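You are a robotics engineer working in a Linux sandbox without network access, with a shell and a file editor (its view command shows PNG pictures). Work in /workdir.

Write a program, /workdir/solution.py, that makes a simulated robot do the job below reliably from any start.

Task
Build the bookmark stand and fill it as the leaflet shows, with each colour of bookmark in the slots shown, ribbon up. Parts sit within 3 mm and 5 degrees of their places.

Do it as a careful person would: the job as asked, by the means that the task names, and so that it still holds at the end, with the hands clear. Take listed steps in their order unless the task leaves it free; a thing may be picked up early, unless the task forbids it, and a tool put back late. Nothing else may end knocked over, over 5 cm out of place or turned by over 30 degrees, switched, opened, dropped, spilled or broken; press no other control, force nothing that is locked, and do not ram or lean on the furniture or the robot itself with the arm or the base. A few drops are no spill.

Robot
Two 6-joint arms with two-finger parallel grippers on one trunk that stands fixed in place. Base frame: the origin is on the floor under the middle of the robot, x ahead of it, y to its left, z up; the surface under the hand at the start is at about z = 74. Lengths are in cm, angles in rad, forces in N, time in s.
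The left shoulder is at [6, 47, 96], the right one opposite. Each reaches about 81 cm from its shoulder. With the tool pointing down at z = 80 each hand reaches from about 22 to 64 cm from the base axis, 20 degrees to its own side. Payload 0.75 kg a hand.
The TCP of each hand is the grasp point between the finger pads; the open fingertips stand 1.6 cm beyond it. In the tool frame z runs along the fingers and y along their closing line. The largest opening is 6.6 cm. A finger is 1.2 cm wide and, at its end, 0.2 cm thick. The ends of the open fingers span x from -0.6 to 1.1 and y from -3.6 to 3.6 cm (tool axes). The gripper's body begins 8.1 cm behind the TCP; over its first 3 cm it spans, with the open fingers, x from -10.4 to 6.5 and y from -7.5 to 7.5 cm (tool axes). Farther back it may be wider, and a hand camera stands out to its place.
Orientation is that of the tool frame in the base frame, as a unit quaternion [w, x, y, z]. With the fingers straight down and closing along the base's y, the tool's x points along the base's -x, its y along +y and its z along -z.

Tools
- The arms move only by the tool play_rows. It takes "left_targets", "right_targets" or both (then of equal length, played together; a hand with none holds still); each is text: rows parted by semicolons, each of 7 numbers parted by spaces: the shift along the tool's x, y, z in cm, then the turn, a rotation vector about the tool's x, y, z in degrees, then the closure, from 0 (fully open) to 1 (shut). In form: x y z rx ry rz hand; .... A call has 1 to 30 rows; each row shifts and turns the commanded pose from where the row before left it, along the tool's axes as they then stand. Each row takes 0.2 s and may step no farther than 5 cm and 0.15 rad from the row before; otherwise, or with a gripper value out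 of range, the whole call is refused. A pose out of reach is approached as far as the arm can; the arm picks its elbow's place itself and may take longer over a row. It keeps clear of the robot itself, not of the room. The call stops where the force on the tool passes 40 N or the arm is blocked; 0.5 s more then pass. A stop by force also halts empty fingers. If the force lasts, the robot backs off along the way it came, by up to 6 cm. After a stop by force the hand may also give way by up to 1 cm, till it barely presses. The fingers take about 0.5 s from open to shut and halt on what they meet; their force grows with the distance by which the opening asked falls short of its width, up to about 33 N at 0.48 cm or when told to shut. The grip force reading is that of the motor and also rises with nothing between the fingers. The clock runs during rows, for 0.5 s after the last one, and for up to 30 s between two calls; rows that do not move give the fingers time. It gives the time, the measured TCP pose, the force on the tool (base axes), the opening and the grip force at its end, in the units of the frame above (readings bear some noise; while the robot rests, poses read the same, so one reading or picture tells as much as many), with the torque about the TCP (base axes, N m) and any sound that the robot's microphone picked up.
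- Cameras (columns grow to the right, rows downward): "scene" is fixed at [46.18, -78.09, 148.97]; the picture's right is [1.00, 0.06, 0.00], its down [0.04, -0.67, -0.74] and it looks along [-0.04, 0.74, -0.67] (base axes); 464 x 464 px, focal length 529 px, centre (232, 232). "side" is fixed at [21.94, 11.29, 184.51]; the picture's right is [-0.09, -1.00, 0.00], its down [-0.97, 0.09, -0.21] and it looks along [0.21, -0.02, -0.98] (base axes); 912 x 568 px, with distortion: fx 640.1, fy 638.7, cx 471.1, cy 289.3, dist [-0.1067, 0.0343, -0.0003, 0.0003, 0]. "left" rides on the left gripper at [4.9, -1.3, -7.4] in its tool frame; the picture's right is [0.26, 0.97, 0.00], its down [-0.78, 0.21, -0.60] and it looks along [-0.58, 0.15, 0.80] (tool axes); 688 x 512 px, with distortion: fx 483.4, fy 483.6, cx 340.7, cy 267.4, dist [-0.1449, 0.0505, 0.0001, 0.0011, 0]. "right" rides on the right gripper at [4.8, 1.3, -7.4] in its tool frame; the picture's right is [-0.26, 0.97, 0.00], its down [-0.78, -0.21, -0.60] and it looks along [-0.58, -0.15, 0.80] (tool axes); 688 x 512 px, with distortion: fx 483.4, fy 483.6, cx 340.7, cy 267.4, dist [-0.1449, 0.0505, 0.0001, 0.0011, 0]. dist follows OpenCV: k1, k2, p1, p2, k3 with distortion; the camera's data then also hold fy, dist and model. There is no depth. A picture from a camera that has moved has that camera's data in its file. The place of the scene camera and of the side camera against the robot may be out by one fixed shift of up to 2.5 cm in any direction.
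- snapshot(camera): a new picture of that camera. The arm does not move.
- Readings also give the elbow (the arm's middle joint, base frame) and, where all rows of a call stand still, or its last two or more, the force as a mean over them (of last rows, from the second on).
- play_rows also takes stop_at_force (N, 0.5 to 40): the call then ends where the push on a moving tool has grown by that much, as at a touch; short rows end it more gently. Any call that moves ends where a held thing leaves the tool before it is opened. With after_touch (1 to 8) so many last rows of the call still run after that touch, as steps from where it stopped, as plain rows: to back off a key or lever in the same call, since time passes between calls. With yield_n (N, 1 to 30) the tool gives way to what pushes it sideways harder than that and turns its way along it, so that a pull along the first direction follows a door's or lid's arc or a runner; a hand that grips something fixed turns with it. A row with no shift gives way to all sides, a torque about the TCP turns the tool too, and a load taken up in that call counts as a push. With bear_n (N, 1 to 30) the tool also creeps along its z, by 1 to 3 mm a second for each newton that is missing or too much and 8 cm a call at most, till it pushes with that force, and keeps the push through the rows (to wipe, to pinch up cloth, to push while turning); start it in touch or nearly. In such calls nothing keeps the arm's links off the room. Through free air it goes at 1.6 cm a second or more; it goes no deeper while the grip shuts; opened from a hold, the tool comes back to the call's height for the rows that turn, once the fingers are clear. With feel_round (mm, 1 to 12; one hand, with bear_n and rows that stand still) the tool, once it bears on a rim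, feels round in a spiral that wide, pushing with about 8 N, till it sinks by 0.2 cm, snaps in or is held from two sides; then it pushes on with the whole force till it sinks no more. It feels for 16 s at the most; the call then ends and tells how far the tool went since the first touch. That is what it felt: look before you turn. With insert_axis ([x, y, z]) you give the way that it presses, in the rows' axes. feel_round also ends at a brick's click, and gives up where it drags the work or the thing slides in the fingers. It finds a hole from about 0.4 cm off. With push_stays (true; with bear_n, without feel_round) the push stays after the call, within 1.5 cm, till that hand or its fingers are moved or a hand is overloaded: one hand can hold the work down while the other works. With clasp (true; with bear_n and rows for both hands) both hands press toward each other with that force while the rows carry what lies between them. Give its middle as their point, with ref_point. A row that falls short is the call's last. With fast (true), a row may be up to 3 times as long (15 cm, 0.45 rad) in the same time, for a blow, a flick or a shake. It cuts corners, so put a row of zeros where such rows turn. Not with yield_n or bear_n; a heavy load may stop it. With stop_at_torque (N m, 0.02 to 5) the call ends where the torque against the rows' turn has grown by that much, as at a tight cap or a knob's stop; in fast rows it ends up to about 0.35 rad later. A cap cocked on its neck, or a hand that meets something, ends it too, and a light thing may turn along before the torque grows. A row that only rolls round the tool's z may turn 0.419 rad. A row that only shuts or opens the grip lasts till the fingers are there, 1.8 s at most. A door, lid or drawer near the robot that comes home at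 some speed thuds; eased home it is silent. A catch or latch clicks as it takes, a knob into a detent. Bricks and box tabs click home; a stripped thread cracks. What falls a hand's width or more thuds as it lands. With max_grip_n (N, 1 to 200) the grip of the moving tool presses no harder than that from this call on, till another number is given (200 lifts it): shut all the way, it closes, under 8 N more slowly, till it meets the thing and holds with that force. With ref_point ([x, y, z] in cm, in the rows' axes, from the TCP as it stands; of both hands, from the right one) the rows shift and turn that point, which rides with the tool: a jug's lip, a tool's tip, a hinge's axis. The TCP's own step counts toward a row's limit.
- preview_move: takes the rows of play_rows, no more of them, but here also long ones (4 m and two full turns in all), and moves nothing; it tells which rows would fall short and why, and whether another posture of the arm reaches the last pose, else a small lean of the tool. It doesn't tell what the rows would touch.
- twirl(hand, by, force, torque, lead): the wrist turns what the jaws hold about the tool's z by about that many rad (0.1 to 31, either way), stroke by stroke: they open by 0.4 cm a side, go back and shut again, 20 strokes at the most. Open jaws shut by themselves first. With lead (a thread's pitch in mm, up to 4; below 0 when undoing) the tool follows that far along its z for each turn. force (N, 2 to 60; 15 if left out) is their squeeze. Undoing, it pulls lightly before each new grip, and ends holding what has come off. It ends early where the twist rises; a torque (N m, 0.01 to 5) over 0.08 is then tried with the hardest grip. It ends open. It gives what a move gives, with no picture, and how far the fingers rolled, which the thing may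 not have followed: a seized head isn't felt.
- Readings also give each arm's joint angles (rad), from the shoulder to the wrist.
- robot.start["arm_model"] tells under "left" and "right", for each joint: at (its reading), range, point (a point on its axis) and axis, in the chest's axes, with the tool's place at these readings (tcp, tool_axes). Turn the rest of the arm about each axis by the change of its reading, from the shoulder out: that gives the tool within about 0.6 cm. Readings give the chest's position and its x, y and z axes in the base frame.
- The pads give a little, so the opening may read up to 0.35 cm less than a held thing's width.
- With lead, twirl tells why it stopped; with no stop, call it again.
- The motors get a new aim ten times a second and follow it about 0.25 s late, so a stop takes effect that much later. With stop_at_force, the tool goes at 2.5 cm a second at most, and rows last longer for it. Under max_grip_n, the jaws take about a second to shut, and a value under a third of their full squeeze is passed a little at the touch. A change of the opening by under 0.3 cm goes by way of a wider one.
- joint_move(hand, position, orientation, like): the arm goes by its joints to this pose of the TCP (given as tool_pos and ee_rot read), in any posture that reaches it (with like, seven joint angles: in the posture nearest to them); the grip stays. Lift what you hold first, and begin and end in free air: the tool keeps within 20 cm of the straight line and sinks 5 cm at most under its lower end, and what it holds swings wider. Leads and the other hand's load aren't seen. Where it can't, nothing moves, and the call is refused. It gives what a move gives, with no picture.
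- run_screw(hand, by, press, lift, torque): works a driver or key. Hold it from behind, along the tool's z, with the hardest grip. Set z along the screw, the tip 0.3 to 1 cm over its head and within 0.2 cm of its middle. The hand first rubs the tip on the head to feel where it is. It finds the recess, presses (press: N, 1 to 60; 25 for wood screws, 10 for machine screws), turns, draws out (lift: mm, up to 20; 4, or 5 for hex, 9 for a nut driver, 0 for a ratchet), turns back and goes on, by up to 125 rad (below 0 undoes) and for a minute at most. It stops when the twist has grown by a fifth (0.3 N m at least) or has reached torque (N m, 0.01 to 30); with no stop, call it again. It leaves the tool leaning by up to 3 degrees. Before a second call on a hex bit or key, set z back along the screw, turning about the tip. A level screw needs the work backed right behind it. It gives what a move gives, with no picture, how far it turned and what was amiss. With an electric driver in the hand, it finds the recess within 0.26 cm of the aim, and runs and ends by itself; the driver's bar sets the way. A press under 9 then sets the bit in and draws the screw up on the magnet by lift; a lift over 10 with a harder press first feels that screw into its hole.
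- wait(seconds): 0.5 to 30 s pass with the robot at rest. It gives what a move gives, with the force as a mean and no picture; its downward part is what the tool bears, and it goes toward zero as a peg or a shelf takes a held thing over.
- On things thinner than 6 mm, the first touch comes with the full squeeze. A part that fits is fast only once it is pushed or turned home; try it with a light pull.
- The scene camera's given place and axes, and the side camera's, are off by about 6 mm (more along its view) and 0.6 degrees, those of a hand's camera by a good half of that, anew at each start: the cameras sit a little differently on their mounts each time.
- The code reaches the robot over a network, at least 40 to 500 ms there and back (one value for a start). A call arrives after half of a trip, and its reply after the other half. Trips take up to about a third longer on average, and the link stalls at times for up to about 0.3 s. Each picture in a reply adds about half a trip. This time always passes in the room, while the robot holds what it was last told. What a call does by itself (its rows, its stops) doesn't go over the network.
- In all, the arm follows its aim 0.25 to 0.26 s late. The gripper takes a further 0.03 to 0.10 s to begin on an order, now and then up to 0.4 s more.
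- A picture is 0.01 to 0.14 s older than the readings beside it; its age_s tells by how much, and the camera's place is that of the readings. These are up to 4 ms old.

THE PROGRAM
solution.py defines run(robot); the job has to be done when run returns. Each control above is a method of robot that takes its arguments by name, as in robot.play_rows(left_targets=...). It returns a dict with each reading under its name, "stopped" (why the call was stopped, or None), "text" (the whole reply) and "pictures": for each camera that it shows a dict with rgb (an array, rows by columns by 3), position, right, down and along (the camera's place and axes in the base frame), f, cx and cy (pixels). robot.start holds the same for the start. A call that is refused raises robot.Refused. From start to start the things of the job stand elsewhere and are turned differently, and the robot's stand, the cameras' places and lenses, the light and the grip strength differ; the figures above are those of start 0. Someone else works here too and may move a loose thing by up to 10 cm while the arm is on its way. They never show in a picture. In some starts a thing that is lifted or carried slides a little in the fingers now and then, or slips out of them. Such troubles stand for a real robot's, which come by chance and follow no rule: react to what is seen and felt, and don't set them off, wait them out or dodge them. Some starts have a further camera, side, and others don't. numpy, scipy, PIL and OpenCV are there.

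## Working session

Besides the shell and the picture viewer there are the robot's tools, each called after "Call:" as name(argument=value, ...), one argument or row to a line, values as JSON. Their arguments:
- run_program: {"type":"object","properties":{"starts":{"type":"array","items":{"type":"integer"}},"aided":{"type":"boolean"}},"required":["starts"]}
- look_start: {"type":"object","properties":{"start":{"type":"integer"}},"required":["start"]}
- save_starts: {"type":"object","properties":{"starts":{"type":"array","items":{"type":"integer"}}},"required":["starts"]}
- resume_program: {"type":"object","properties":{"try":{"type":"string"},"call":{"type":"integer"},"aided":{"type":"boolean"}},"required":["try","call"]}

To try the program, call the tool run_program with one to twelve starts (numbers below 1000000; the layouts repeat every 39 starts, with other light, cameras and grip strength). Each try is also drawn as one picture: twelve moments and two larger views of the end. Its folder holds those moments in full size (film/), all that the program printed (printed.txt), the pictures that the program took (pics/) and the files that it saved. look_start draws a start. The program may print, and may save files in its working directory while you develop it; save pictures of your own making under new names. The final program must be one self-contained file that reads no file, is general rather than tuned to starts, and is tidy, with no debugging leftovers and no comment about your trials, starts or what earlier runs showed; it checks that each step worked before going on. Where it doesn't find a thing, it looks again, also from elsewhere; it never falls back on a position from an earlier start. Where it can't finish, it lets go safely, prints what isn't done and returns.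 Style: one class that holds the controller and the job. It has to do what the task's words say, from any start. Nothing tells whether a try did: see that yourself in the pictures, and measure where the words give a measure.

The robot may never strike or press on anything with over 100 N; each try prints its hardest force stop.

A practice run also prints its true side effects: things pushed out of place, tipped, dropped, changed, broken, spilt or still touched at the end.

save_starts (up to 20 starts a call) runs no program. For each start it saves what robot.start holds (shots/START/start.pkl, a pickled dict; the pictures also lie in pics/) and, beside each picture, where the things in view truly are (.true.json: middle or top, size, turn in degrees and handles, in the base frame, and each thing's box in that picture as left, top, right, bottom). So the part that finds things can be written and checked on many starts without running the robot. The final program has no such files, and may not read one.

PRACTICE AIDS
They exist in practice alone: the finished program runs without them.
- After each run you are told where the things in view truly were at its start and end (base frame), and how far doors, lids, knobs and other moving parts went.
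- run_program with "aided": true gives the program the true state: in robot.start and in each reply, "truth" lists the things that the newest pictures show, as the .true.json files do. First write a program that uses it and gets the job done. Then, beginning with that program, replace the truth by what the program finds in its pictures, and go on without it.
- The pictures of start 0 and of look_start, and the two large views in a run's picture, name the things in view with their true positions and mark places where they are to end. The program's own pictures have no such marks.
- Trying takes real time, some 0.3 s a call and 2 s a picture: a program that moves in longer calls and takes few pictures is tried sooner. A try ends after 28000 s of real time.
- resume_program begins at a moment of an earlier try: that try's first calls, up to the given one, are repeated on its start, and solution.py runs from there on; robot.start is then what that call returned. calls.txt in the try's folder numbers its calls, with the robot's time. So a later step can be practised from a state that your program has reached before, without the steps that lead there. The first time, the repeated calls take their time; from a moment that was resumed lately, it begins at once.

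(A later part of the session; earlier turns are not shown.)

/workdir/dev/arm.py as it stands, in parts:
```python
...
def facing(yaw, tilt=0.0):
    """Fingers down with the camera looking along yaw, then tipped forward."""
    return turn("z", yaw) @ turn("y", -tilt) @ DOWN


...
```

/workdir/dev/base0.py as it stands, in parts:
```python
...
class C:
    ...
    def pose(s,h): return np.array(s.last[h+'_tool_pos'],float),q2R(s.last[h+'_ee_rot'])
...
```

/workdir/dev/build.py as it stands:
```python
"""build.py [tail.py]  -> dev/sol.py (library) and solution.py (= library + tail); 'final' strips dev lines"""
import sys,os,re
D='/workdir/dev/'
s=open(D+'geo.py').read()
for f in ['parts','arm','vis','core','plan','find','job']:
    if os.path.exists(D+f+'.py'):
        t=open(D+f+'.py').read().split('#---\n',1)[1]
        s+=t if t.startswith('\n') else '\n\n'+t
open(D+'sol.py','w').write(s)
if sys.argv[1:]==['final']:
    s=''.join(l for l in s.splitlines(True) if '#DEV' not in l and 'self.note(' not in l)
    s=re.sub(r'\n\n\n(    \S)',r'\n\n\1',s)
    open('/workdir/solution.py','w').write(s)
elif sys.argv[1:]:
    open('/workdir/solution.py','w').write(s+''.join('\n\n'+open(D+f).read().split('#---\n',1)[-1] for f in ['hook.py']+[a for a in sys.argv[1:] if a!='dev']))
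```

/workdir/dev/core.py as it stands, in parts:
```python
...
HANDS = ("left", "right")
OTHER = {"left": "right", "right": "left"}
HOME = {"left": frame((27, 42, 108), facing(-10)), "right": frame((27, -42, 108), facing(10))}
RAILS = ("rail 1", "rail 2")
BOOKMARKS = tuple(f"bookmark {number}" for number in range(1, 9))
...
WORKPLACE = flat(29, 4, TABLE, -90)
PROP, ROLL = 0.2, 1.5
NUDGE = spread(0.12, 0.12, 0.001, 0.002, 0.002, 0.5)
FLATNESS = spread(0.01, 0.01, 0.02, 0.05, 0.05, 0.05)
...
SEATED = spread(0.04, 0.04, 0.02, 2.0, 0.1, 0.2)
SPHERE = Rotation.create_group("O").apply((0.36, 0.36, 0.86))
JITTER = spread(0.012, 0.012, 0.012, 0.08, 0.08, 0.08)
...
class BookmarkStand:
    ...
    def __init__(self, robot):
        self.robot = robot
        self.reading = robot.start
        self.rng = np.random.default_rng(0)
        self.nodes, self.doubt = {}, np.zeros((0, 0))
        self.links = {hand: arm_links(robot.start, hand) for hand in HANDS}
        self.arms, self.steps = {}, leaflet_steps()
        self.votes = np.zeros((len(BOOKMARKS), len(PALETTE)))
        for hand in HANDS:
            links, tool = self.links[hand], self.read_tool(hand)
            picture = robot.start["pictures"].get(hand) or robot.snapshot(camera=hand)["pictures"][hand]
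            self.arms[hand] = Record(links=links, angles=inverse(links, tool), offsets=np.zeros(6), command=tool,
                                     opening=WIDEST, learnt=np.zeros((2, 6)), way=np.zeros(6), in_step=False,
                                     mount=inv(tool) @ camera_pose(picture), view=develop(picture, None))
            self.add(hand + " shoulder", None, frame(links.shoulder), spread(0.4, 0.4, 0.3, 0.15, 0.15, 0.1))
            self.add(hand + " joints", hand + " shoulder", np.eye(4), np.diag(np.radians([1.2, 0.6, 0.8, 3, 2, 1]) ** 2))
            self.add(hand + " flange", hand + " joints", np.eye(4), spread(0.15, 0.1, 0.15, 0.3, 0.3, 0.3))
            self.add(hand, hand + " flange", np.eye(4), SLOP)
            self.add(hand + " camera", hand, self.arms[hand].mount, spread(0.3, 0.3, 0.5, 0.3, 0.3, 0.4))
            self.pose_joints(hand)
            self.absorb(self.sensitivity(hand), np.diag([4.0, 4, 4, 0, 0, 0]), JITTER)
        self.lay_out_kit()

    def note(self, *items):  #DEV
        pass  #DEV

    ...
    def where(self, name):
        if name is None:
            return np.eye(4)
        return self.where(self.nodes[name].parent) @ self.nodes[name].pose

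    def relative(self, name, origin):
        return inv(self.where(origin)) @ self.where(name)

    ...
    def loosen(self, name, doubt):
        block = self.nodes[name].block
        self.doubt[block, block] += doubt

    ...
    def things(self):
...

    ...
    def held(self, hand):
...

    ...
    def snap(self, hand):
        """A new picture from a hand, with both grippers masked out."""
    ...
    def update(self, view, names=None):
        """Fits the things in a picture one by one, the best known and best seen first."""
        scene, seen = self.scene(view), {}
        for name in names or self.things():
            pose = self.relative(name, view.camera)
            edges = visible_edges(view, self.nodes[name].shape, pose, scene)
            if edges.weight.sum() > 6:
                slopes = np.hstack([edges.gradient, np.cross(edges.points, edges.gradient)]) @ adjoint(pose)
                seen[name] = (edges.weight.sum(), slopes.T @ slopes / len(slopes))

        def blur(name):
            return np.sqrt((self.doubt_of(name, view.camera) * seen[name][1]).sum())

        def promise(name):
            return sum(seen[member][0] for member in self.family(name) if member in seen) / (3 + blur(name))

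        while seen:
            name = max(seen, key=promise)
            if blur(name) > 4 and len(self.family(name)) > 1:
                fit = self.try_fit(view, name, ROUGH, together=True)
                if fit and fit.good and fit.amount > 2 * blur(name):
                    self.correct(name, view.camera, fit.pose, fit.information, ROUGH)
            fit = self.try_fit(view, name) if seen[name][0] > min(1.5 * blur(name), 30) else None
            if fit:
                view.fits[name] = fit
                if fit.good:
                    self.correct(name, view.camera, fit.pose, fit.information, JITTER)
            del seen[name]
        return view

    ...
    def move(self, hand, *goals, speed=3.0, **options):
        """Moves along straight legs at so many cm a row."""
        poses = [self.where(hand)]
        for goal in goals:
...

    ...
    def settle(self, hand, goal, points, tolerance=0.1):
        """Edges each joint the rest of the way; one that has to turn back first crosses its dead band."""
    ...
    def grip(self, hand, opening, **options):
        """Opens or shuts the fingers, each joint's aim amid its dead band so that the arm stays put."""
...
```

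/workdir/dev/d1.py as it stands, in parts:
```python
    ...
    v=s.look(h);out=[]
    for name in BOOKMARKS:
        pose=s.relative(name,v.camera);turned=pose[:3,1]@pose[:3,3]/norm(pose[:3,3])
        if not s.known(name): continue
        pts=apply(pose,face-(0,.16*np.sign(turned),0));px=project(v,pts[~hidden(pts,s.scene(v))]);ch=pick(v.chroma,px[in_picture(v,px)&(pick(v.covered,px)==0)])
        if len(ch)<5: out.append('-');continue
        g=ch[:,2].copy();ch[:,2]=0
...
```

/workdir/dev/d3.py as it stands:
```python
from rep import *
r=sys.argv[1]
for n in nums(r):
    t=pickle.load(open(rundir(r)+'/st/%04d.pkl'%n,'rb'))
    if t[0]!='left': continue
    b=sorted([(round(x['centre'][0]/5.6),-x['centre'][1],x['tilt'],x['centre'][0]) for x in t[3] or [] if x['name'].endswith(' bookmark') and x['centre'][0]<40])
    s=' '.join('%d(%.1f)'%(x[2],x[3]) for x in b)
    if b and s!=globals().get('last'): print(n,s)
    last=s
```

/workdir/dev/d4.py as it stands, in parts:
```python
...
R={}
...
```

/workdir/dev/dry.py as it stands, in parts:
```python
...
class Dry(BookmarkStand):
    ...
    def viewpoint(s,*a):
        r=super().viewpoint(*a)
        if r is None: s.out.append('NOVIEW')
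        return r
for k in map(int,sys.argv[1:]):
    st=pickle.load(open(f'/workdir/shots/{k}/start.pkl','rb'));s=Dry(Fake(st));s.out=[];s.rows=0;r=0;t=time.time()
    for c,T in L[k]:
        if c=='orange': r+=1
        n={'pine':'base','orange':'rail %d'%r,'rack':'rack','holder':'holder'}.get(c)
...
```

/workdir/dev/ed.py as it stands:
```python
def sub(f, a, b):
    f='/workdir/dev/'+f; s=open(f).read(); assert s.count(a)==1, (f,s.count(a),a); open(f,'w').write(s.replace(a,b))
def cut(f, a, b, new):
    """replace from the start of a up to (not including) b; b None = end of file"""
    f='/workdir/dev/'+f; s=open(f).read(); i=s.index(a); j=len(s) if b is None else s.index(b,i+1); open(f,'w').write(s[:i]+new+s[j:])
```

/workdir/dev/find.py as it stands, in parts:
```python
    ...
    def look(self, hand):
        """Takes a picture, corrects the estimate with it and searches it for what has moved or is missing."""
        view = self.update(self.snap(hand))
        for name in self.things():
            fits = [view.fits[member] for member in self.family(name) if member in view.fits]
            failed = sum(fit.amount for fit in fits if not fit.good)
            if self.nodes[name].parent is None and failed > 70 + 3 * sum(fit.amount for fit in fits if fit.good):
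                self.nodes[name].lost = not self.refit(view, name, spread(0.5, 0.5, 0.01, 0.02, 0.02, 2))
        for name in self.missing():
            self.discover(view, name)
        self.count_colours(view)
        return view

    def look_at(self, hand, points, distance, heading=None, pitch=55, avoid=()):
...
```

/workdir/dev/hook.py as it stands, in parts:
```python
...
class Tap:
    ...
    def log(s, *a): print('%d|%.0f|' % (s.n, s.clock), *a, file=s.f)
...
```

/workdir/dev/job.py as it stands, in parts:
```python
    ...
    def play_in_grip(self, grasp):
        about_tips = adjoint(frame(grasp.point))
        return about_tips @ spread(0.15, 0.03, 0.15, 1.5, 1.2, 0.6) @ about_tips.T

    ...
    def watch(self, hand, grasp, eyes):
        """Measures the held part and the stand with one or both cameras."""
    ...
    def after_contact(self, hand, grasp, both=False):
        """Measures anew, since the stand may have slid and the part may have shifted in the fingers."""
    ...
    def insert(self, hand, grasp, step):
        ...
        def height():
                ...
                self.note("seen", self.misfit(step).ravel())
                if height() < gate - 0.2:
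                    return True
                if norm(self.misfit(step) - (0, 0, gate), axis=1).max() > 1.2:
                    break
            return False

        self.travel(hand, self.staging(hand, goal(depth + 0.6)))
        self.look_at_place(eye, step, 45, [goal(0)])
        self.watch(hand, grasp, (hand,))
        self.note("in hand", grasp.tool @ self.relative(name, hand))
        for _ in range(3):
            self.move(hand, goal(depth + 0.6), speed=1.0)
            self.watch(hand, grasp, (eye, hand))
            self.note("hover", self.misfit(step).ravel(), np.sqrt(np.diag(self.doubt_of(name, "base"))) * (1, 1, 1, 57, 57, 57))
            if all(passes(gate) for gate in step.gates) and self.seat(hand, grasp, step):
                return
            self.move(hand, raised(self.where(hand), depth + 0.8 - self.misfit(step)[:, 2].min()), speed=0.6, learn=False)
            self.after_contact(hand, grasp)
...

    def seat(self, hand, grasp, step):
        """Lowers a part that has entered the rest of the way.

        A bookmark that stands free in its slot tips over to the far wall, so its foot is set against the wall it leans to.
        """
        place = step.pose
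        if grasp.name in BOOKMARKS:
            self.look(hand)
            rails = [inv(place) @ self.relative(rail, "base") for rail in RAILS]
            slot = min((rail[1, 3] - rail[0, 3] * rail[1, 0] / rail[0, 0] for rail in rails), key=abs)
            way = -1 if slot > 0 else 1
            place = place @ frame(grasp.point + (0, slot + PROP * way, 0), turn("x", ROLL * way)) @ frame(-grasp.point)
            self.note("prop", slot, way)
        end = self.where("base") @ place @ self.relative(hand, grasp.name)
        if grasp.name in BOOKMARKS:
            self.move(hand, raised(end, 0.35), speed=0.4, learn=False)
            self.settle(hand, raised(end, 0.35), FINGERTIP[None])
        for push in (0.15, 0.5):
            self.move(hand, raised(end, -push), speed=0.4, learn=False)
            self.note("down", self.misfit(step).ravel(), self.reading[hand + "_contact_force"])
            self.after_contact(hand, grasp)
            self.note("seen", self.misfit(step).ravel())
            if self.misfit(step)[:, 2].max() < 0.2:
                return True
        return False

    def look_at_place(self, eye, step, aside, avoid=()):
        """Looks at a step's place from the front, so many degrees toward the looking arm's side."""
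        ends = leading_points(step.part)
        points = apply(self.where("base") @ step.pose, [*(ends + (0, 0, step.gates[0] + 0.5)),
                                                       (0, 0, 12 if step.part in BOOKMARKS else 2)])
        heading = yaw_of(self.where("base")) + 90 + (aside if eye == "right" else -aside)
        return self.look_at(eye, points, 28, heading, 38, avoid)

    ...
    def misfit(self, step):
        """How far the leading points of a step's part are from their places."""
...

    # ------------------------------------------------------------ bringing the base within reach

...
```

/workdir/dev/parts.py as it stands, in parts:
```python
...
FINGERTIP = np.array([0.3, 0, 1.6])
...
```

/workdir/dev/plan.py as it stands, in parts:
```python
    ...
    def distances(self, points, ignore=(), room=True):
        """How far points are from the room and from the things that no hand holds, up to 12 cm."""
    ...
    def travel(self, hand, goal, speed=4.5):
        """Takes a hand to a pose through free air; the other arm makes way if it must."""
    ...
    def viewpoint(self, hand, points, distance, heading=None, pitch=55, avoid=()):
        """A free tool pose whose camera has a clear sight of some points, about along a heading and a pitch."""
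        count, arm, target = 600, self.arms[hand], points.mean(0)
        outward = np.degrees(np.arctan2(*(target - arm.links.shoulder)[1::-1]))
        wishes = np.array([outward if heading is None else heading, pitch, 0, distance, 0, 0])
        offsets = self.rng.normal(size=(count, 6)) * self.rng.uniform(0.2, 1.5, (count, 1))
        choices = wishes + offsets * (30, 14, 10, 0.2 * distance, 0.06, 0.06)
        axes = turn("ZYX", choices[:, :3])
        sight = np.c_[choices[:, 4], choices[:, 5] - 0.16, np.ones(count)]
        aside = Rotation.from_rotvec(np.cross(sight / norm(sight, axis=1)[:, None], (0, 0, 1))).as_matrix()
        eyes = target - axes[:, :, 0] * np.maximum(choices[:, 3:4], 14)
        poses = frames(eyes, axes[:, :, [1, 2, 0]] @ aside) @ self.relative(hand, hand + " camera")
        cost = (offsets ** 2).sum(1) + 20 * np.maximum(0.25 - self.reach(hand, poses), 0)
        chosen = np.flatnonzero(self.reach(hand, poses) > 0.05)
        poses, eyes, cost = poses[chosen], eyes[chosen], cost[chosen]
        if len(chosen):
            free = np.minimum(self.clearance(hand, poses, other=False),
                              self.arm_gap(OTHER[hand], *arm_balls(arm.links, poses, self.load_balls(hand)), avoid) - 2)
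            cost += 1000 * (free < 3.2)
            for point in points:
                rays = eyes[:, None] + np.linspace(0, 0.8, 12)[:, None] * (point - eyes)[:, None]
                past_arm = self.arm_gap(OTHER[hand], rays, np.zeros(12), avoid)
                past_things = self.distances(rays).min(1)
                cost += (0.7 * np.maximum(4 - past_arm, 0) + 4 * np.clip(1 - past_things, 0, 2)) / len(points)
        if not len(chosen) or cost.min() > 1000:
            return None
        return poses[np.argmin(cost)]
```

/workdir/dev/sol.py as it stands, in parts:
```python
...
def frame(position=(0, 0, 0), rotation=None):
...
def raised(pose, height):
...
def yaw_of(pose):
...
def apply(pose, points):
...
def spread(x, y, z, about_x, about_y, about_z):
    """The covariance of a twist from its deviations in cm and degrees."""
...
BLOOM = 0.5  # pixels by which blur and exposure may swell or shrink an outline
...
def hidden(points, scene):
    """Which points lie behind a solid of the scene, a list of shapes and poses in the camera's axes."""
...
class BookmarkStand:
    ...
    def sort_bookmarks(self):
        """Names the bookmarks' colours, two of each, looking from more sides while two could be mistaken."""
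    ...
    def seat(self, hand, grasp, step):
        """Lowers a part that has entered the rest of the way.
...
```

```bash
cd /workdir/dev
./lg 018_2 | grep -v " X lifted\|X open\|STEP\|width" | awk '$1<80 || $1>235' | cut -c1-120 | head -75; python3 d3.py 018_2 | awk 'NR%3==0' | head -20
```

```text
0 grasp bookmark 7 .111 [0. 0. 12.2] -20 -89.25 .0
4 at grasp [-.12 -.06 .02 .09 -.34 .05]
12 in hand [-.51 -.03 -.18 -.09 1.77 .21]
15 hover [-.14 .24 2.39 -.14 .26 2.37] [.03 .02 .03 .16 .14 .27]
17 settled [.08 .02 1.59 .08 -.01 1.59]
18 entry 1.5 [-.1 -.08 1.22 -.1 -.08 1.2] [1.0, 2.2, 2.8]
20 seen [-.07 .05 1.06 -.07 .08 1.05]
21 prop .006 -1
26 down [-.01 -.2 .04 -.01 -.23 .04] [2.1, 1.6, 2.5]
27 seen [-.08 -.02 .05 -.08 -.04 .03]
28 X held lean -1.0 true 1 foot -.01 -.00 tip [.18 12.29]
34 PLACED green bookmark of the front row [-.1 -.1 .05 -2.22 .07 .31]
34 grasp bookmark 5 .0 [0. 0. 12.2] -10 -89.152 .0
39 at grasp [-.13 .13 -.22 .47 -.08 -.04]
49 in hand [-.16 -.01 .28 -.05 -.02 .1]
52 hover [-.07 -.04 2.19 -.07 -.04 2.18] [.03 .02 .03 .16 .17 .21]
55 settled [.27 .02 1.6 .27 -.01 1.64]
56 entry 1.5 [-.09 .2 1.13 -.09 .17 1.12] [.3, 2.0, 2.0]
57 seen [.06 .16 1.02 .06 .17 1.05]
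58 prop -.007 1
63 down [-.06 .35 -.05 -.06 .37 -.06] [.2, -1.3, 4.5]
64 seen [.06 .27 -.02 .06 .32 -.01]
65 X held lean 1.5 true 1 foot .31 -.02 tip [-.01 11.95]
71 PLACED pink bookmark of the front row [.01 .2 -.06 4.02 .1 .25]
71 grasp bookmark 8 .0 [0. 0. 12.2] -10 -89.33 .0
76 at grasp [0. -.1 -.18 .22 -.1 -.15]
238 settled [-.18 .07 2.17 -.18 .07 2.15]
239 entry 1.5 [-.22 .28 2.17 -.22 .27 2.09] [5.8, 12.0, 4.9]
240 seen [-.43 .24 2.16 -.43 .24 2.06]
246 settled [-.03 -.02 2.03 -.03 -.07 2.02]
247 entry 1.5 [-.45 .22 2. -.45 .23 1.92] [3.8, 7.5, 11.9]
248 seen [-.19 .26 2. -.19 .27 1.9]
254 settled [-.09 -0. 2.09 -.09 -.02 2.07]
255 entry 1.5 [-.32 .15 2.01 -.32 .17 1.94] [7.7, 12.8, 5.0]
256 seen [-.16 .2 2.02 -.16 .22 1.94]
262 settled [-.14 .04 2.14 -.14 .01 2.11]
263 entry 1.5 [-.58 .23 2.14 -.58 .21 2.03] [4.4, 7.8, 11.1]
264 seen [-.17 .12 2.12 -.17 .12 2.]
270 settled [-.2 .13 2.29 -.2 .1 2.22]
271 entry 1.5 [-.38 .15 2.27 -.38 .16 2.19] [-6.0, -8.4, 5.6]
272 seen [-.41 .09 2.27 -.41 .12 2.19]
278 settled [.04 .01 2.01 .04 -.02 2.]
279 entry 1.5 [-.36 .24 1.99 -.36 .25 1.91] [3.2, 6.2, 10.9]
280 seen [-.07 .26 1.96 -.07 .27 1.83]
285 hover [-.14 .05 1.99 -.14 .04 1.99] [.08 .02 .07 .12 .34 .22]
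285 settled [-.14 .05 1.99 -.14 .04 1.99]
286 entry 1.5 [-.32 .06 2.1 -.32 .07 2.04] [7.4, 13.3, 5.0]
287 seen [-.35 .08 2.11 -.35 .09 2.04]
293 settled [.04 .04 2.14 .04 .03 2.15]
294 entry 1.5 [-.31 .09 2.08 -.31 .1 2.02] [8.0, 12.8, 5.1]
295 seen [-.32 .23 2.07 -.32 .23 1.96]
301 settled [-.15 .1 2.08 -.15 .08 2.05]
302 entry 1.5 [-.52 .2 2.04 -.52 .22 1.94] [4.4, 8.2, 11.0]
303 seen [-.19 .13 2.05 -.19 .16 1.98]
309 settled [-.15 -.02 2.1 -.15 0. 2.09]
310 entry 1.5 [.04 -.03 2.22 .04 -.01 2.17] [-6.3, -9.9, -3.7]
312 seen [-.56 .06 2.09 -.56 .1 1.95]
317 settled [.12 -.04 1.64 .12 -.06 1.66]
318 entry 1.5 [-.02 -0. 1.44 -.02 .01 1.43] [8.5, 16.0, 2.6]
320 seen [.03 .03 1.12 .03 .04 1.11]
321 prop .035 -1
326 down [-.3 -.13 .63 -.3 -.13 .56] [5.5, 8.5, 10.5]
327 seen [-.1 -.14 .62 -.1 -.13 .55]
328 down [-.17 -.1 .57 -.17 -.11 .48] [5.8, 8.3, 12.8]
329 seen [-.14 -.14 .57 -.14 -.15 .48]
331 TROUBLE the bookmark 3 does not go in
 return action(*arguments)
<run_path>.Trouble: the bookmark 3 does not go in
During handling of the above exception, another exception occurred:
 s.finish()
<run_path>.Trouble: held
332 END real 553 cpu 58
20 0(26.3)
48 2(26.5) 0(26.5)
64 3(26.8) 1(26.5)
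83 4(26.9) 4(26.0) 0(26.6)
97 5(26.8) 5(25.8) 0(26.4)
124 5(26.8) 5(25.8) 0(26.4) 0(26.5)
137 5(26.8) 5(25.8) 2(26.6) 4(27.0)
164 5(26.8) 5(25.8) 2(26.7) 4(27.0) 1(31.9)
190 5(26.8) 5(25.8) 2(26.7) 4(27.1) 0(31.8) 0(31.9)
201 5(26.8) 5(25.8) 2(26.7) 4(27.1) 0(31.8) 0(32.0)
215 5(26.8) 5(25.8) 2(26.7) 5(27.1) 0(31.8) 3(31.9)
224 5(26.8) 5(25.8) 2(26.7) 5(27.1) 0(31.8) 2(31.9)
234 5(26.8) 5(25.8) 3(26.8) 5(27.1) 5(32.5) 1(32.1)
248 5(26.9) 5(25.8) 3(26.9) 5(27.1) 5(32.5) 3(32.1)
258 5(26.8) 5(25.8) 4(27.0) 5(27.1) 5(32.5) 1(32.0)
272 5(26.9) 5(25.8) 5(27.1) 5(27.2) 5(32.6) 1(32.1)
284 5(26.9) 5(25.8) 5(27.1) 5(27.2) 5(32.6) 1(32.1)
295 5(26.9) 5(25.8) 5(27.1) 5(27.2) 5(32.6) 3(32.1)
305 5(26.9) 5(25.8) 5(27.1) 5(27.2) 5(32.6) 2(32.1)
327 5(26.9) 5(25.8) 5(27.1) 5(27.2) 5(32.5) 1(32.0)
```

```bash
cd /workdir/dev
cat > e4.py <<'E'
from ed import *
cut('job.py','    def seat(','    def look_at_place','''    def seat(self, hand, grasp, step):
        """Lowers a part that has entered the rest of the way."""
        for push in (0.15, 0.5):
            end = self.where("base") @ raised(step.pose, -push) @ self.relative(hand, grasp.name)
            self.move(hand, end, speed=0.4, learn=False)
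            self.note("down", self.misfit(step).ravel(), self.reading[hand + "_contact_force"])
            self.after_contact(hand, grasp)
            self.note("seen", self.misfit(step).ravel())
            if self.misfit(step)[:, 2].max() < 0.2:
                return True
        return False

''')
sub('core.py','PROP, ROLL = 0.2, 1.5\n','')
sub('core.py','SPHERE = ','SWAY = spread(0.005, 0.02, 0.005, 2.0, 0.05, 0.2)\nSPHERE = ')
sub('job.py','''        self.look_at_place(eye, step, 45, [goal(0)])
        self.watch(hand, grasp, (hand,))
''','''        self.loosen(name, 4 * self.play_in_grip(grasp))
        self.look_at_place(eye, step, 45, [goal(0)])
        self.watch(hand, grasp, (hand,))
''')
sub('find.py','''        view = self.update(self.snap(hand))
''','''        for name in BOOKMARKS:
            if self.nodes[name].parent == "base":
                self.loosen(name, SWAY)
        view = self.update(self.snap(hand))
''')
sub('plan.py','''                past_things = self.distances(rays).min(1)
                cost += (0.7 * np.maximum(4 - past_arm, 0) + 4 * np.clip(1 - past_things, 0, 2)) / len(points)
''','''                scene = [(self.nodes[name].shape, frame(-point) @ self.where(name))
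                         for name in self.things() if self.nodes[name].parent not in HANDS]
                behind = np.mean([hidden(eyes - point - (0, 0, drop), scene) for drop in (0, 3)], 0)
                cost += (0.7 * np.maximum(4 - past_arm, 0) + 12 * behind) / len(points)
''')
sub('job.py','''    # ------------------------------------------------------------ bringing''','''    def lean_of(self, step):
        """By how many degrees a step's part leans toward the back of the stand."""
        return np.degrees(np.arcsin(self.relative(step.part, "base")[1, 2]))

    def straighten(self, step):
        """Sets a leaning bookmark upright.

        At full lean its foot is against the far wall of the slot. Nudged just past upright, it rests on that wall.
        """
        hand, name, way = "right", step.part, np.sign(self.lean_of(step))
        rail = min(RAILS, key=lambda rail: abs(self.relative(rail, "base")[1, 3] - step.pose[1, 3]))

        def over_slot():
            line = self.relative(rail, "base")
            x, _, z = step.pose[:3, 3]
            return self.where("base") @ frame((x, line[1, 3] + (x - line[0, 3]) * line[1, 0] / line[0, 0], z + 13.3))

        def goal(aside, height=0.0):
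            return over_slot() @ frame((0, way * aside, height), facing(0, -10)) @ frame(-FINGERTIP)

        top = abs(np.radians(self.lean_of(step))) * 14
        self.grip(hand, 1.7)
        self.travel(hand, goal(top, 4))
        self.move(hand, goal(top, 2.5))
        self.settle(hand, goal(top, 2.5), FINGERTIP[None], 0.2)
        self.move(hand, goal(top), *[goal(1.7)] * (top < 0.85), goal(-0.35), speed=0.7)
        self.look(hand)
        aside = way * apply(inv(over_slot()) @ self.where(hand), FINGERTIP)[1]
        self.grip(hand, float(np.clip(-2 * (aside + PAST), 0.45, 1.7)))
        self.note("nudge", name, self.lean_of(step), aside, way * apply(inv(over_slot()) @ self.where(hand), FINGERTIP)[1] + self.reading[hand + "_opening"] / 2, apply(inv(over_slot()) @ self.where(hand), FINGERTIP)[2])
        self.grip(hand, 2.8)
        self.move(hand, goal(0, 4), speed=1.5)

    def inspect(self):
        """Looks at the stand from both ends."""
        points = apply(self.where("base"), [(0, -2.2, 19), (0, 3.4, 22), (0, -6, 6)])
        for hand, aside in (("left", -55), ("right", 55)):
            self.look_at(hand, points, 34, yaw_of(self.where("base")) + 90 + aside, 40)

    def tidy_bookmarks(self):
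        for _ in range(4):
            self.inspect()
            self.note("leans", np.array([self.lean_of(step) for step in self.steps[6:]]))
            leaning = [step for step in self.steps[::-1] if step.part in BOOKMARKS and abs(self.lean_of(step)) > 1.5]
            for step in leaning:
                self.straighten(step)
            if not leaning:
                break

    # ------------------------------------------------------------ bringing''')
sub('core.py','SPHERE = ','PAST = 0.0\nSPHERE = ')
sub('job.py','''        for hand in HANDS:
            self.travel(hand, HOME[hand])
''','''        self.note("STEP", "tidy")
        self.tidy_bookmarks()
        for hand in HANDS:
            self.travel(hand, HOME[hand])
''')
E
python3 e4.py; sed -i 's/\*\[goal(1.7)\] \* (top < 0.85)/*([goal(1.7)] if top < 0.85 else [])/' job.py; python3 build.py dev
```

```text
(no output)
```

Call:
resume_program(
  try="015_start2",
  call=203,
  aided=true,
)

```text
start 2: the program ran to its end; ended at 761 s after 219 calls; force stops 0; side effects: bs mark3 is still touched; picture: runs/019_start2/film.png
truly, at the start (base frame, cm): bookmark stand base middle [49.0, -6.3, 74.7], turned -91.0 degrees; stepped side middle [58.9, 29.7, 80.1], turned -90.0 degrees; stepped side middle [58.9, 15.3, 80.1], turned -90.0 degrees; slotted rail middle [35.7, -7.8, 75.1], turned -78.0 degrees; slotted rail middle [45.7, 22.5, 75.9], turned -90.0 degrees; pink sign middle [50.3, 22.5, 76.8], turned -90.0 degrees; blue back board middle [54.5, 22.5, 77.6], turned -90.0 degrees; green bookmark middle [54.1, -40.7, 82.7], turned -79.0 degrees; pink bookmark middle [46.4, -48.1, 82.7], turned -79.0 degrees; yellow bookmark middle [42.7, -31.1, 82.7], turned -79.0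 degrees; blue bookmark middle [52.7, -35.0, 82.7], turned -79.0 degrees; yellow bookmark middle [55.2, -46.4, 82.7], turned -79.0 degrees; blue bookmark middle [45.3, -42.4, 82.7], turned -79.0 degrees; green bookmark middle [44.2, -36.7, 82.7], turned -79.0 degrees; pink bookmark middle [51.9, -29.3, 82.7], turned -79.0 degrees; bookmark holder middle [49.0, -38.7, 75.6], turned -79.0 degrees
truly, at the end (base frame, cm): bookmark stand base middle [28.7, 3.7, 74.7], turned -89.0 degrees; stepped side middle [28.9, -7.5, 77.7], turned 1.0 degrees; stepped side middle [28.5, 14.9, 77.7], turned 1.0 degrees; slotted rail middle [26.5, 3.7, 77.3], turned 91.0 degrees; slotted rail middle [32.1, 3.8, 80.5], turned -89.0 degrees; pink sign middle [23.3, 3.6, 77.6], turned -89.0 degrees; blue back board middle [34.1, 3.8, 81.4], turned -89.0 degrees; green bookmark middle [54.1, -40.7, 82.7], turned -79.0 degrees; pink bookmark middle [25.9, 6.3, 84.6], turned 91.0 degrees; yellow bookmark middle [27.2, 1.1, 84.6], turned 91.0 degrees; blue bookmark middle [32.1, 6.8, 89.7], turned 91.0 degrees; yellow bookmark middle [32.0, 11.5, 87.8], turned 90.0 degrees; blue bookmark middle [27.3, -4.0, 84.6], turned 91.0 degrees; green bookmark middle [26.9, 11.3, 84.6], turned 91.0 degrees; pink bookmark middle [51.9, -29.3, 82.7], turned -79.0 degrees; wood parts board middle [49.7, 22.4, 75.9], turned -90.0 degrees
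the bookmark 3 does not go in; trying again
persist
    self.free_hands()
    ~~~~~~~~~~~~~~~^^
  File "solution.py", line 1644, in free_hands
    raise Trouble("held")
<run_path>.Trouble: held
```

```bash
cd /workdir/dev; ./lg 019_2 "nudge\|TROUBLE\|leans\|tidy" | cut -c1-130; python3 d4.py 019; python3 d3.py 019_2 | tail -5; tail -2 /workdir/runs/019_start2/log.txt
```

```text
218 TROUBLE the bookmark 3 does not go in
('bookmark', 1.5) 8/14 ok mean [-0.03  0.02  0.06  0.06  0.06  0.11] sd [0.07 0.08 0.09 0.07 0.08 0.08] | fail rms [0.12 0.06 0.3  0.18 0.23 0.13]
205 5(26.9) 5(25.9) 5(27.2) 5(27.3) 0(32.0) 0(32.0)
212 5(26.9) 5(25.9) 5(27.2) 5(27.3) 0(31.9) 0(32.1)
214 5(27.0) 5(25.9) 5(27.2) 5(27.3) 0(32.0) 1(32.1)
216 5(26.9) 5(25.9) 5(27.2) 5(27.3) 0(32.0) 0(32.1)
218 5(26.9) 5(25.9) 5(27.2) 5(27.3) 0(32.0) 1(32.1)

219|761| END real 398 cpu 42
```

```bash
cd /workdir/dev; ./lg 019_2 | awk '$1>155' | cut -c1-110 | head -28; grep SEE /workdir/runs/019_start2/log.txt | awk -F'|' '$1>160 && $1<200' | sed 's/^\([0-9]*\)|.*SEE \(.\).*[ ;]\(!\?bm3 [^;]*\).*/\1 \2 \3/' | cut -c1-90;  K=0.9 python3 rep.py 019_2:$(grep "in hand" /workdir/runs/019_start2/log.txt | tail -1 | cut -d'|' -f1 | awk '{print $1-1, $1}')
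```

```text
159 PLACED yellow bookmark of the back row [-.25 -.12 .02 -.74 .8 .84]
159 STEP blue bookmark of the back row
159 grasp bookmark 3 .0 [0. 0. 12.2] -10 -89.309 .0
164 at grasp [-.02 -.08 -.2 .28 -.15 .25]
165 width .18 [-0. .02 -.2 0. -.09 .3]
172 in hand [.1 .02 .38 -.09 -1. .05]
175 hover [-.51 .12 2.49 -.51 .11 2.42] [.07 .02 .1 .13 .32 .19]
176 settled [-.12 -.05 2.03 -.12 -.02 2.01]
177 entry 1.5 [-.38 .12 1.92 -.38 .14 1.83] [3.1, 7.3, 12.3]
178 seen [-.03 .06 1.91 -.04 .08 1.84]
184 settled [-.05 -.1 2.08 -.05 -.13 2.07]
185 entry 1.5 [.26 .16 .56 .26 .15 .59] [3.0, 5.9, 3.2]
186 seen [.24 .22 .57 .24 .22 .58]
187 down [-.17 .27 .52 -.17 .29 .46] [3.9, 7.6, 12.3]
188 seen [-.01 .1 .51 -.01 .13 .46]
189 down [-.24 .15 .59 -.24 .17 .51] [-2.2, -6.2, 8.3]
190 seen [-.2 .03 .59 -.2 .05 .51]
195 hover [.05 .06 1.87 .05 .05 1.9] [.07 .02 .09 .14 .33 .23]
195 settled [.05 .06 1.87 .05 .05 1.9]
196 entry 1.5 [.09 .02 1. .09 .01 1.] [7.2, 13.7, 2.1]
197 seen [.09 .08 1. .09 .07 .99]
198 down [-.3 .06 .61 -.3 .08 .54] [4.2, 7.1, 11.6]
199 seen [-.08 -.06 .6 -.08 -.05 .54]
200 down [-.3 .1 .56 -.3 .11 .48] [1.5, 1.5, 10.8]
201 seen [-.14 -.06 .55 -.14 -.06 .49]
206 hover [.14 -.03 1.67 .14 -.01 1.71] [.06 .02 .07 .14 .3 .23]
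209 settled [-.03 .16 1.98 -.03 .16 1.97]
210 entry 1.5 [.07 .14 1.26 .07 .16 1.25] [5.9, 9.0, .3]
162 r !bm3 0.34/0.18/0.70/64/2.7(0.1 -0.1 0.0 y-0 t2/1)
171 l bm3 0.91/0.56/0.75/72/1.1(0.4 -0.3 0.2 y-0 t0/3)
172 r bm3 0.95/0.53/0.82/28/2.4(0.2 -0.0 0.5 y0 t0/1)
174 l bm3 0.69/0.37/0.43/63/0.4(0.3 -0.1 0.5 y-0 t1/1)
175 r bm3 0.91/0.53/0.80/28/1.1(0.3 -0.0 0.5 y-0 t2/1)
178 l bm3 0.80/0.59/0.64/71/0.5(0.3 -0.1 0.5 y-1 t2/1)
180 l bm3 0.85/0.56/0.60/72/0.5(0.3 -0.2 0.5 y-0 t1/0)
181 r bm3 0.85/0.53/0.76/30/1.6(0.2 -0.0 0.6 y-0 t1/0)
186 l bm3 0.89/0.50/0.70/55/0.5(0.3 -0.1 0.6 y-0 t1/0)
188 l bm3 0.88/0.50/0.73/54/0.5(0.2 -0.1 0.5 y0 t0/1)
190 l bm3 0.87/0.50/0.72/55/0.3(0.3 0.1 0.6 y0 t0/1)
192 l bm3 0.84/0.56/0.44/62/0.7(0.2 -0.1 0.7 y0 t1/1)
194 l bm3 0.87/0.58/0.66/71/1.9(0.2 -0.0 0.8 y-0 t0/0)
195 r bm3 0.97/0.53/0.85/26/1.3(0.2 -0.0 0.6 y-0 t0/1)
197 l bm3 0.81/0.50/0.70/56/0.5(0.3 -0.1 0.7 y-0 t0/0)
199 l bm3 0.75/0.50/0.69/54/0.6(0.3 0.0 0.6 y-0 t0/1)
```

View /workdir/my/m.jpg

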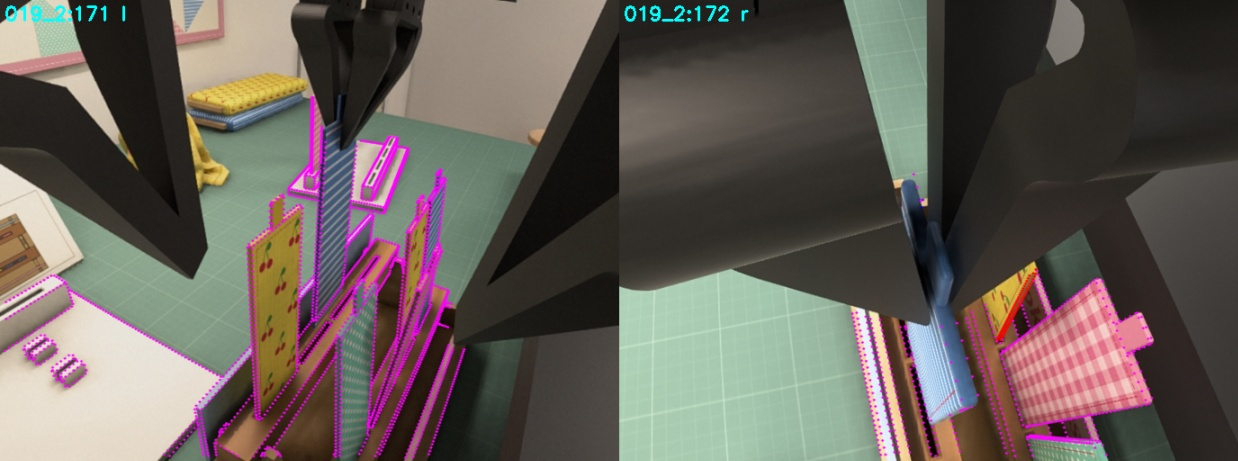

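```bash
cd /workdir/dev; cat > d6.py <<'E'
import glob,re,sys,numpy as np
np.set_printoptions(precision=2,suppress=True,linewidth=200)
def arr(l): return np.array(re.search(r'\[([^\]]*)\]',l).group(1).split(),float)
R={}
for f in sorted(sum((glob.glob('/workdir/runs/%s_*/log.txt'%r) for r in sys.argv[1:]),[])):
    for l in open(f):
        m=re.search(r'\| grasp (\w+).*\] (-?\d+) (\S+) (\S+)',l)
        if m: kind=m.group(1)+('*' if arr(l)[1] else '')+(' lean' if float(m.group(4))>1 else '')
        if '| in hand' in l: R.setdefault(kind,[]).append(arr(l))
for k,v in R.items():
    v=np.array(v);print(k,len(v),'median',np.median(v,0),'mad',1.48*np.median(abs(v-np.median(v,0)),0),'max',abs(v).max(0))
E
python3 d6.py 013 014 015 017 018 019
```

```text
side lean 12 median [ 0.05 -0.02  0.19 -0.77 -0.04  0.09] mad [0.07 0.01 0.16 0.24 0.43 0.17] max [0.25 0.03 0.37 0.95 1.5  0.28]
back 14 median [-0.04  0.01  0.06  0.03 -0.04  0.11] mad [0.11 0.01 0.23 0.21 0.23 0.16] max [0.19 0.07 0.45 0.76 0.43 0.31]
side 17 median [ 0.01  0.    0.   -0.14  0.04  0.  ] mad [0.15 0.01 0.25 0.22 0.21 0.25] max [0.53 0.04 0.56 0.77 4.45 0.25]
rail* 9 median [-0.01  0.   -0.01 -0.44  0.    0.05] mad [0.12 0.03 0.18 0.84 0.18 0.07] max [0.15 0.06 0.21 1.89 2.03 0.15]
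rail 9 median [ 0.05  0.01 -0.03  0.27 -0.13  0.03] mad [0.07 0.01 0.09 0.19 0.18 0.18] max [0.21 0.04 0.24 1.23 1.33 0.24]
sign 9 median [-0.01  0.   -0.01 -0.02 -0.01  0.09] mad [0.21 0.   0.15 0.28 0.24 0.16] max [0.27 0.01 0.66 0.36 0.46 0.35]
bookmark 47 median [ 0.04 -0.03  0.02 -0.1  -0.03  0.14] mad [0.15 0.03 0.22 0.16 0.58 0.24] max [1.92 0.19 0.63 0.82 5.5  1.84]
```

```bash
cd /workdir/dev; cat > e5.py <<'E'
from ed import *
sub('core.py','''            if edges.weight.sum() > 6:
                slopes''','''            edge_on = name in BOOKMARKS and abs(inv(pose)[1, 3]) < 0.17 * norm(inv(pose)[:3, 3] - (0, 0, 7))
            if edges.weight.sum() > 6 and not edge_on:
                slopes''')
sub('job.py','spread(0.15, 0.03, 0.15, 1.5, 1.2, 0.6)','spread(0.15, 0.03, 0.15, 0.3 if grasp.name in BOOKMARKS else 1.5, 1.2, 0.6)')
sub('job.py','''                return True
        return False

    def look_at_place''','''                return True
        return self.misfit(step)[:, 2].max() < step.gates[-1] - 0.7

    def look_at_place''')
sub('job.py','''                    break
            return False
''','''                    break
                if height() > gate + 0.25:  # it was stopped, so it is lower than it seems
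                    self.nodes[name].pose = self.nodes[name].pose @ frame((0, 0, gate - height()))
            return False
''')
sub('job.py','''        return self.look_at(eye, points, 28, heading, 38, avoid)''','''        return self.look_at(eye, points, 28, heading, 52 if "back row" in step.label else 38, avoid)''')
sub('dry.py','''        if r is None: s.out.append('NOVIEW')
''','''        if r is None: s.out.append('NOVIEW')
        elif os.environ.get('VW') and s.held(OTHER[a[0]]):
            e=apply(inv(s.where('base'))@r@s.nodes[a[0]+' camera'].pose,(0,0,0))-apply(inv(s.where('base')),a[1][:2].mean(0));eye=(r@s.nodes[a[0]+' camera'].pose)[:3,3]
            hid=sum(hidden((eye-p)[None],[(s.nodes[n].shape,frame(-p)@s.where(n)) for n in s.things() if s.nodes[n].parent not in HANDS])[0] for p in a[1])
            s.out.append('<a%.0f p%.0f h%d>'%(np.degrees(np.arctan2(abs(e[0]),-e[1])),np.degrees(np.arcsin(e[2]/norm(e))),hid))
''')
E
python3 e5.py; python3 build.py dev; VW=1 OMP_NUM_THREADS=1 python3 dry.py 5 1
```

```text
5 10s 1857 r c1.3 t0 sp0.5 r1:0,0/89/0.0 s1:15,0/0/0.6 <a38 p38 h0> s2:15,12/0/1.8 <a64 p37 h0> bb:0,0/-89/0.0 <a35 p32 h0> r1*:0,0/-89/3.4 <a40 p28 h0> r2:0,0/-89/0.7 <a30 p34 h0> sign:0,0/-89/0.0 <a39 p35 h0> b2:-15,0/-89/0.1 <a33 p39 h0> b4:-10,0/-89/0.0 <a41 p40 h0> b1:-10,0/-89/0.0 <a35 p40 h0> b3:-10,0/-89/0.0 <a39 p42 h0> b8:-25,0/-89/0.2 <a36 p50 h0> b6:-15,0/-89/0.0 <a59 p50 h0> b7:-10,0/-89/0.0 <a51 p52 h0> b5:-10,0/-89/0.0 <a49 p50 h0>
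1 10s 1670 r c1.4 t0 sp0.9 s1:15,0/0/0.7 <a48 p42 h0> s2:15,12/0/1.8 <a41 p35 h0> bb:0,0/-89/0.0 <a43 p34 h0> r1*:0,0/-89/3.4 <a42 p32 h0> r2:0,0/-89/0.7 <a28 p34 h0> sign:0,0/-89/0.0 <a36 p35 h0> b2:-15,0/-89/0.1 <a38 p43 h0> b4:-10,0/-89/0.0 <a40 p40 h0> b1:-10,0/-89/0.0 <a39 p39 h0> b3:-10,0/-89/0.0 <a36 p39 h0> b8:-25,0/-89/0.2 <a36 p50 h0> b6:-15,0/-89/0.0 router-0.4 <a60 p49 h0> b7:-10,0/-89/0.0 <a59 p47 h0> b5:-10,0/-89/0.0 <a58 p48 h0>
```

```bash
cd /workdir/dev
cat > sm <<'E'
#!/bin/bash
# sm RUN : one summary line per start
for d in /workdir/runs/$1_start*; do s=${d##*start}; echo "== $s placed $(grep -c PLACED $d/log.txt) $(grep -c DONE $d/log.txt) $(tail -1 $d/log.txt)"; ./lg $1_$s "TROUBLE\|DROP\|stopped in\|Error\|leans" | cut -c1-${2:-130}; done
E
chmod +x sm
```

```text
(no output)
```

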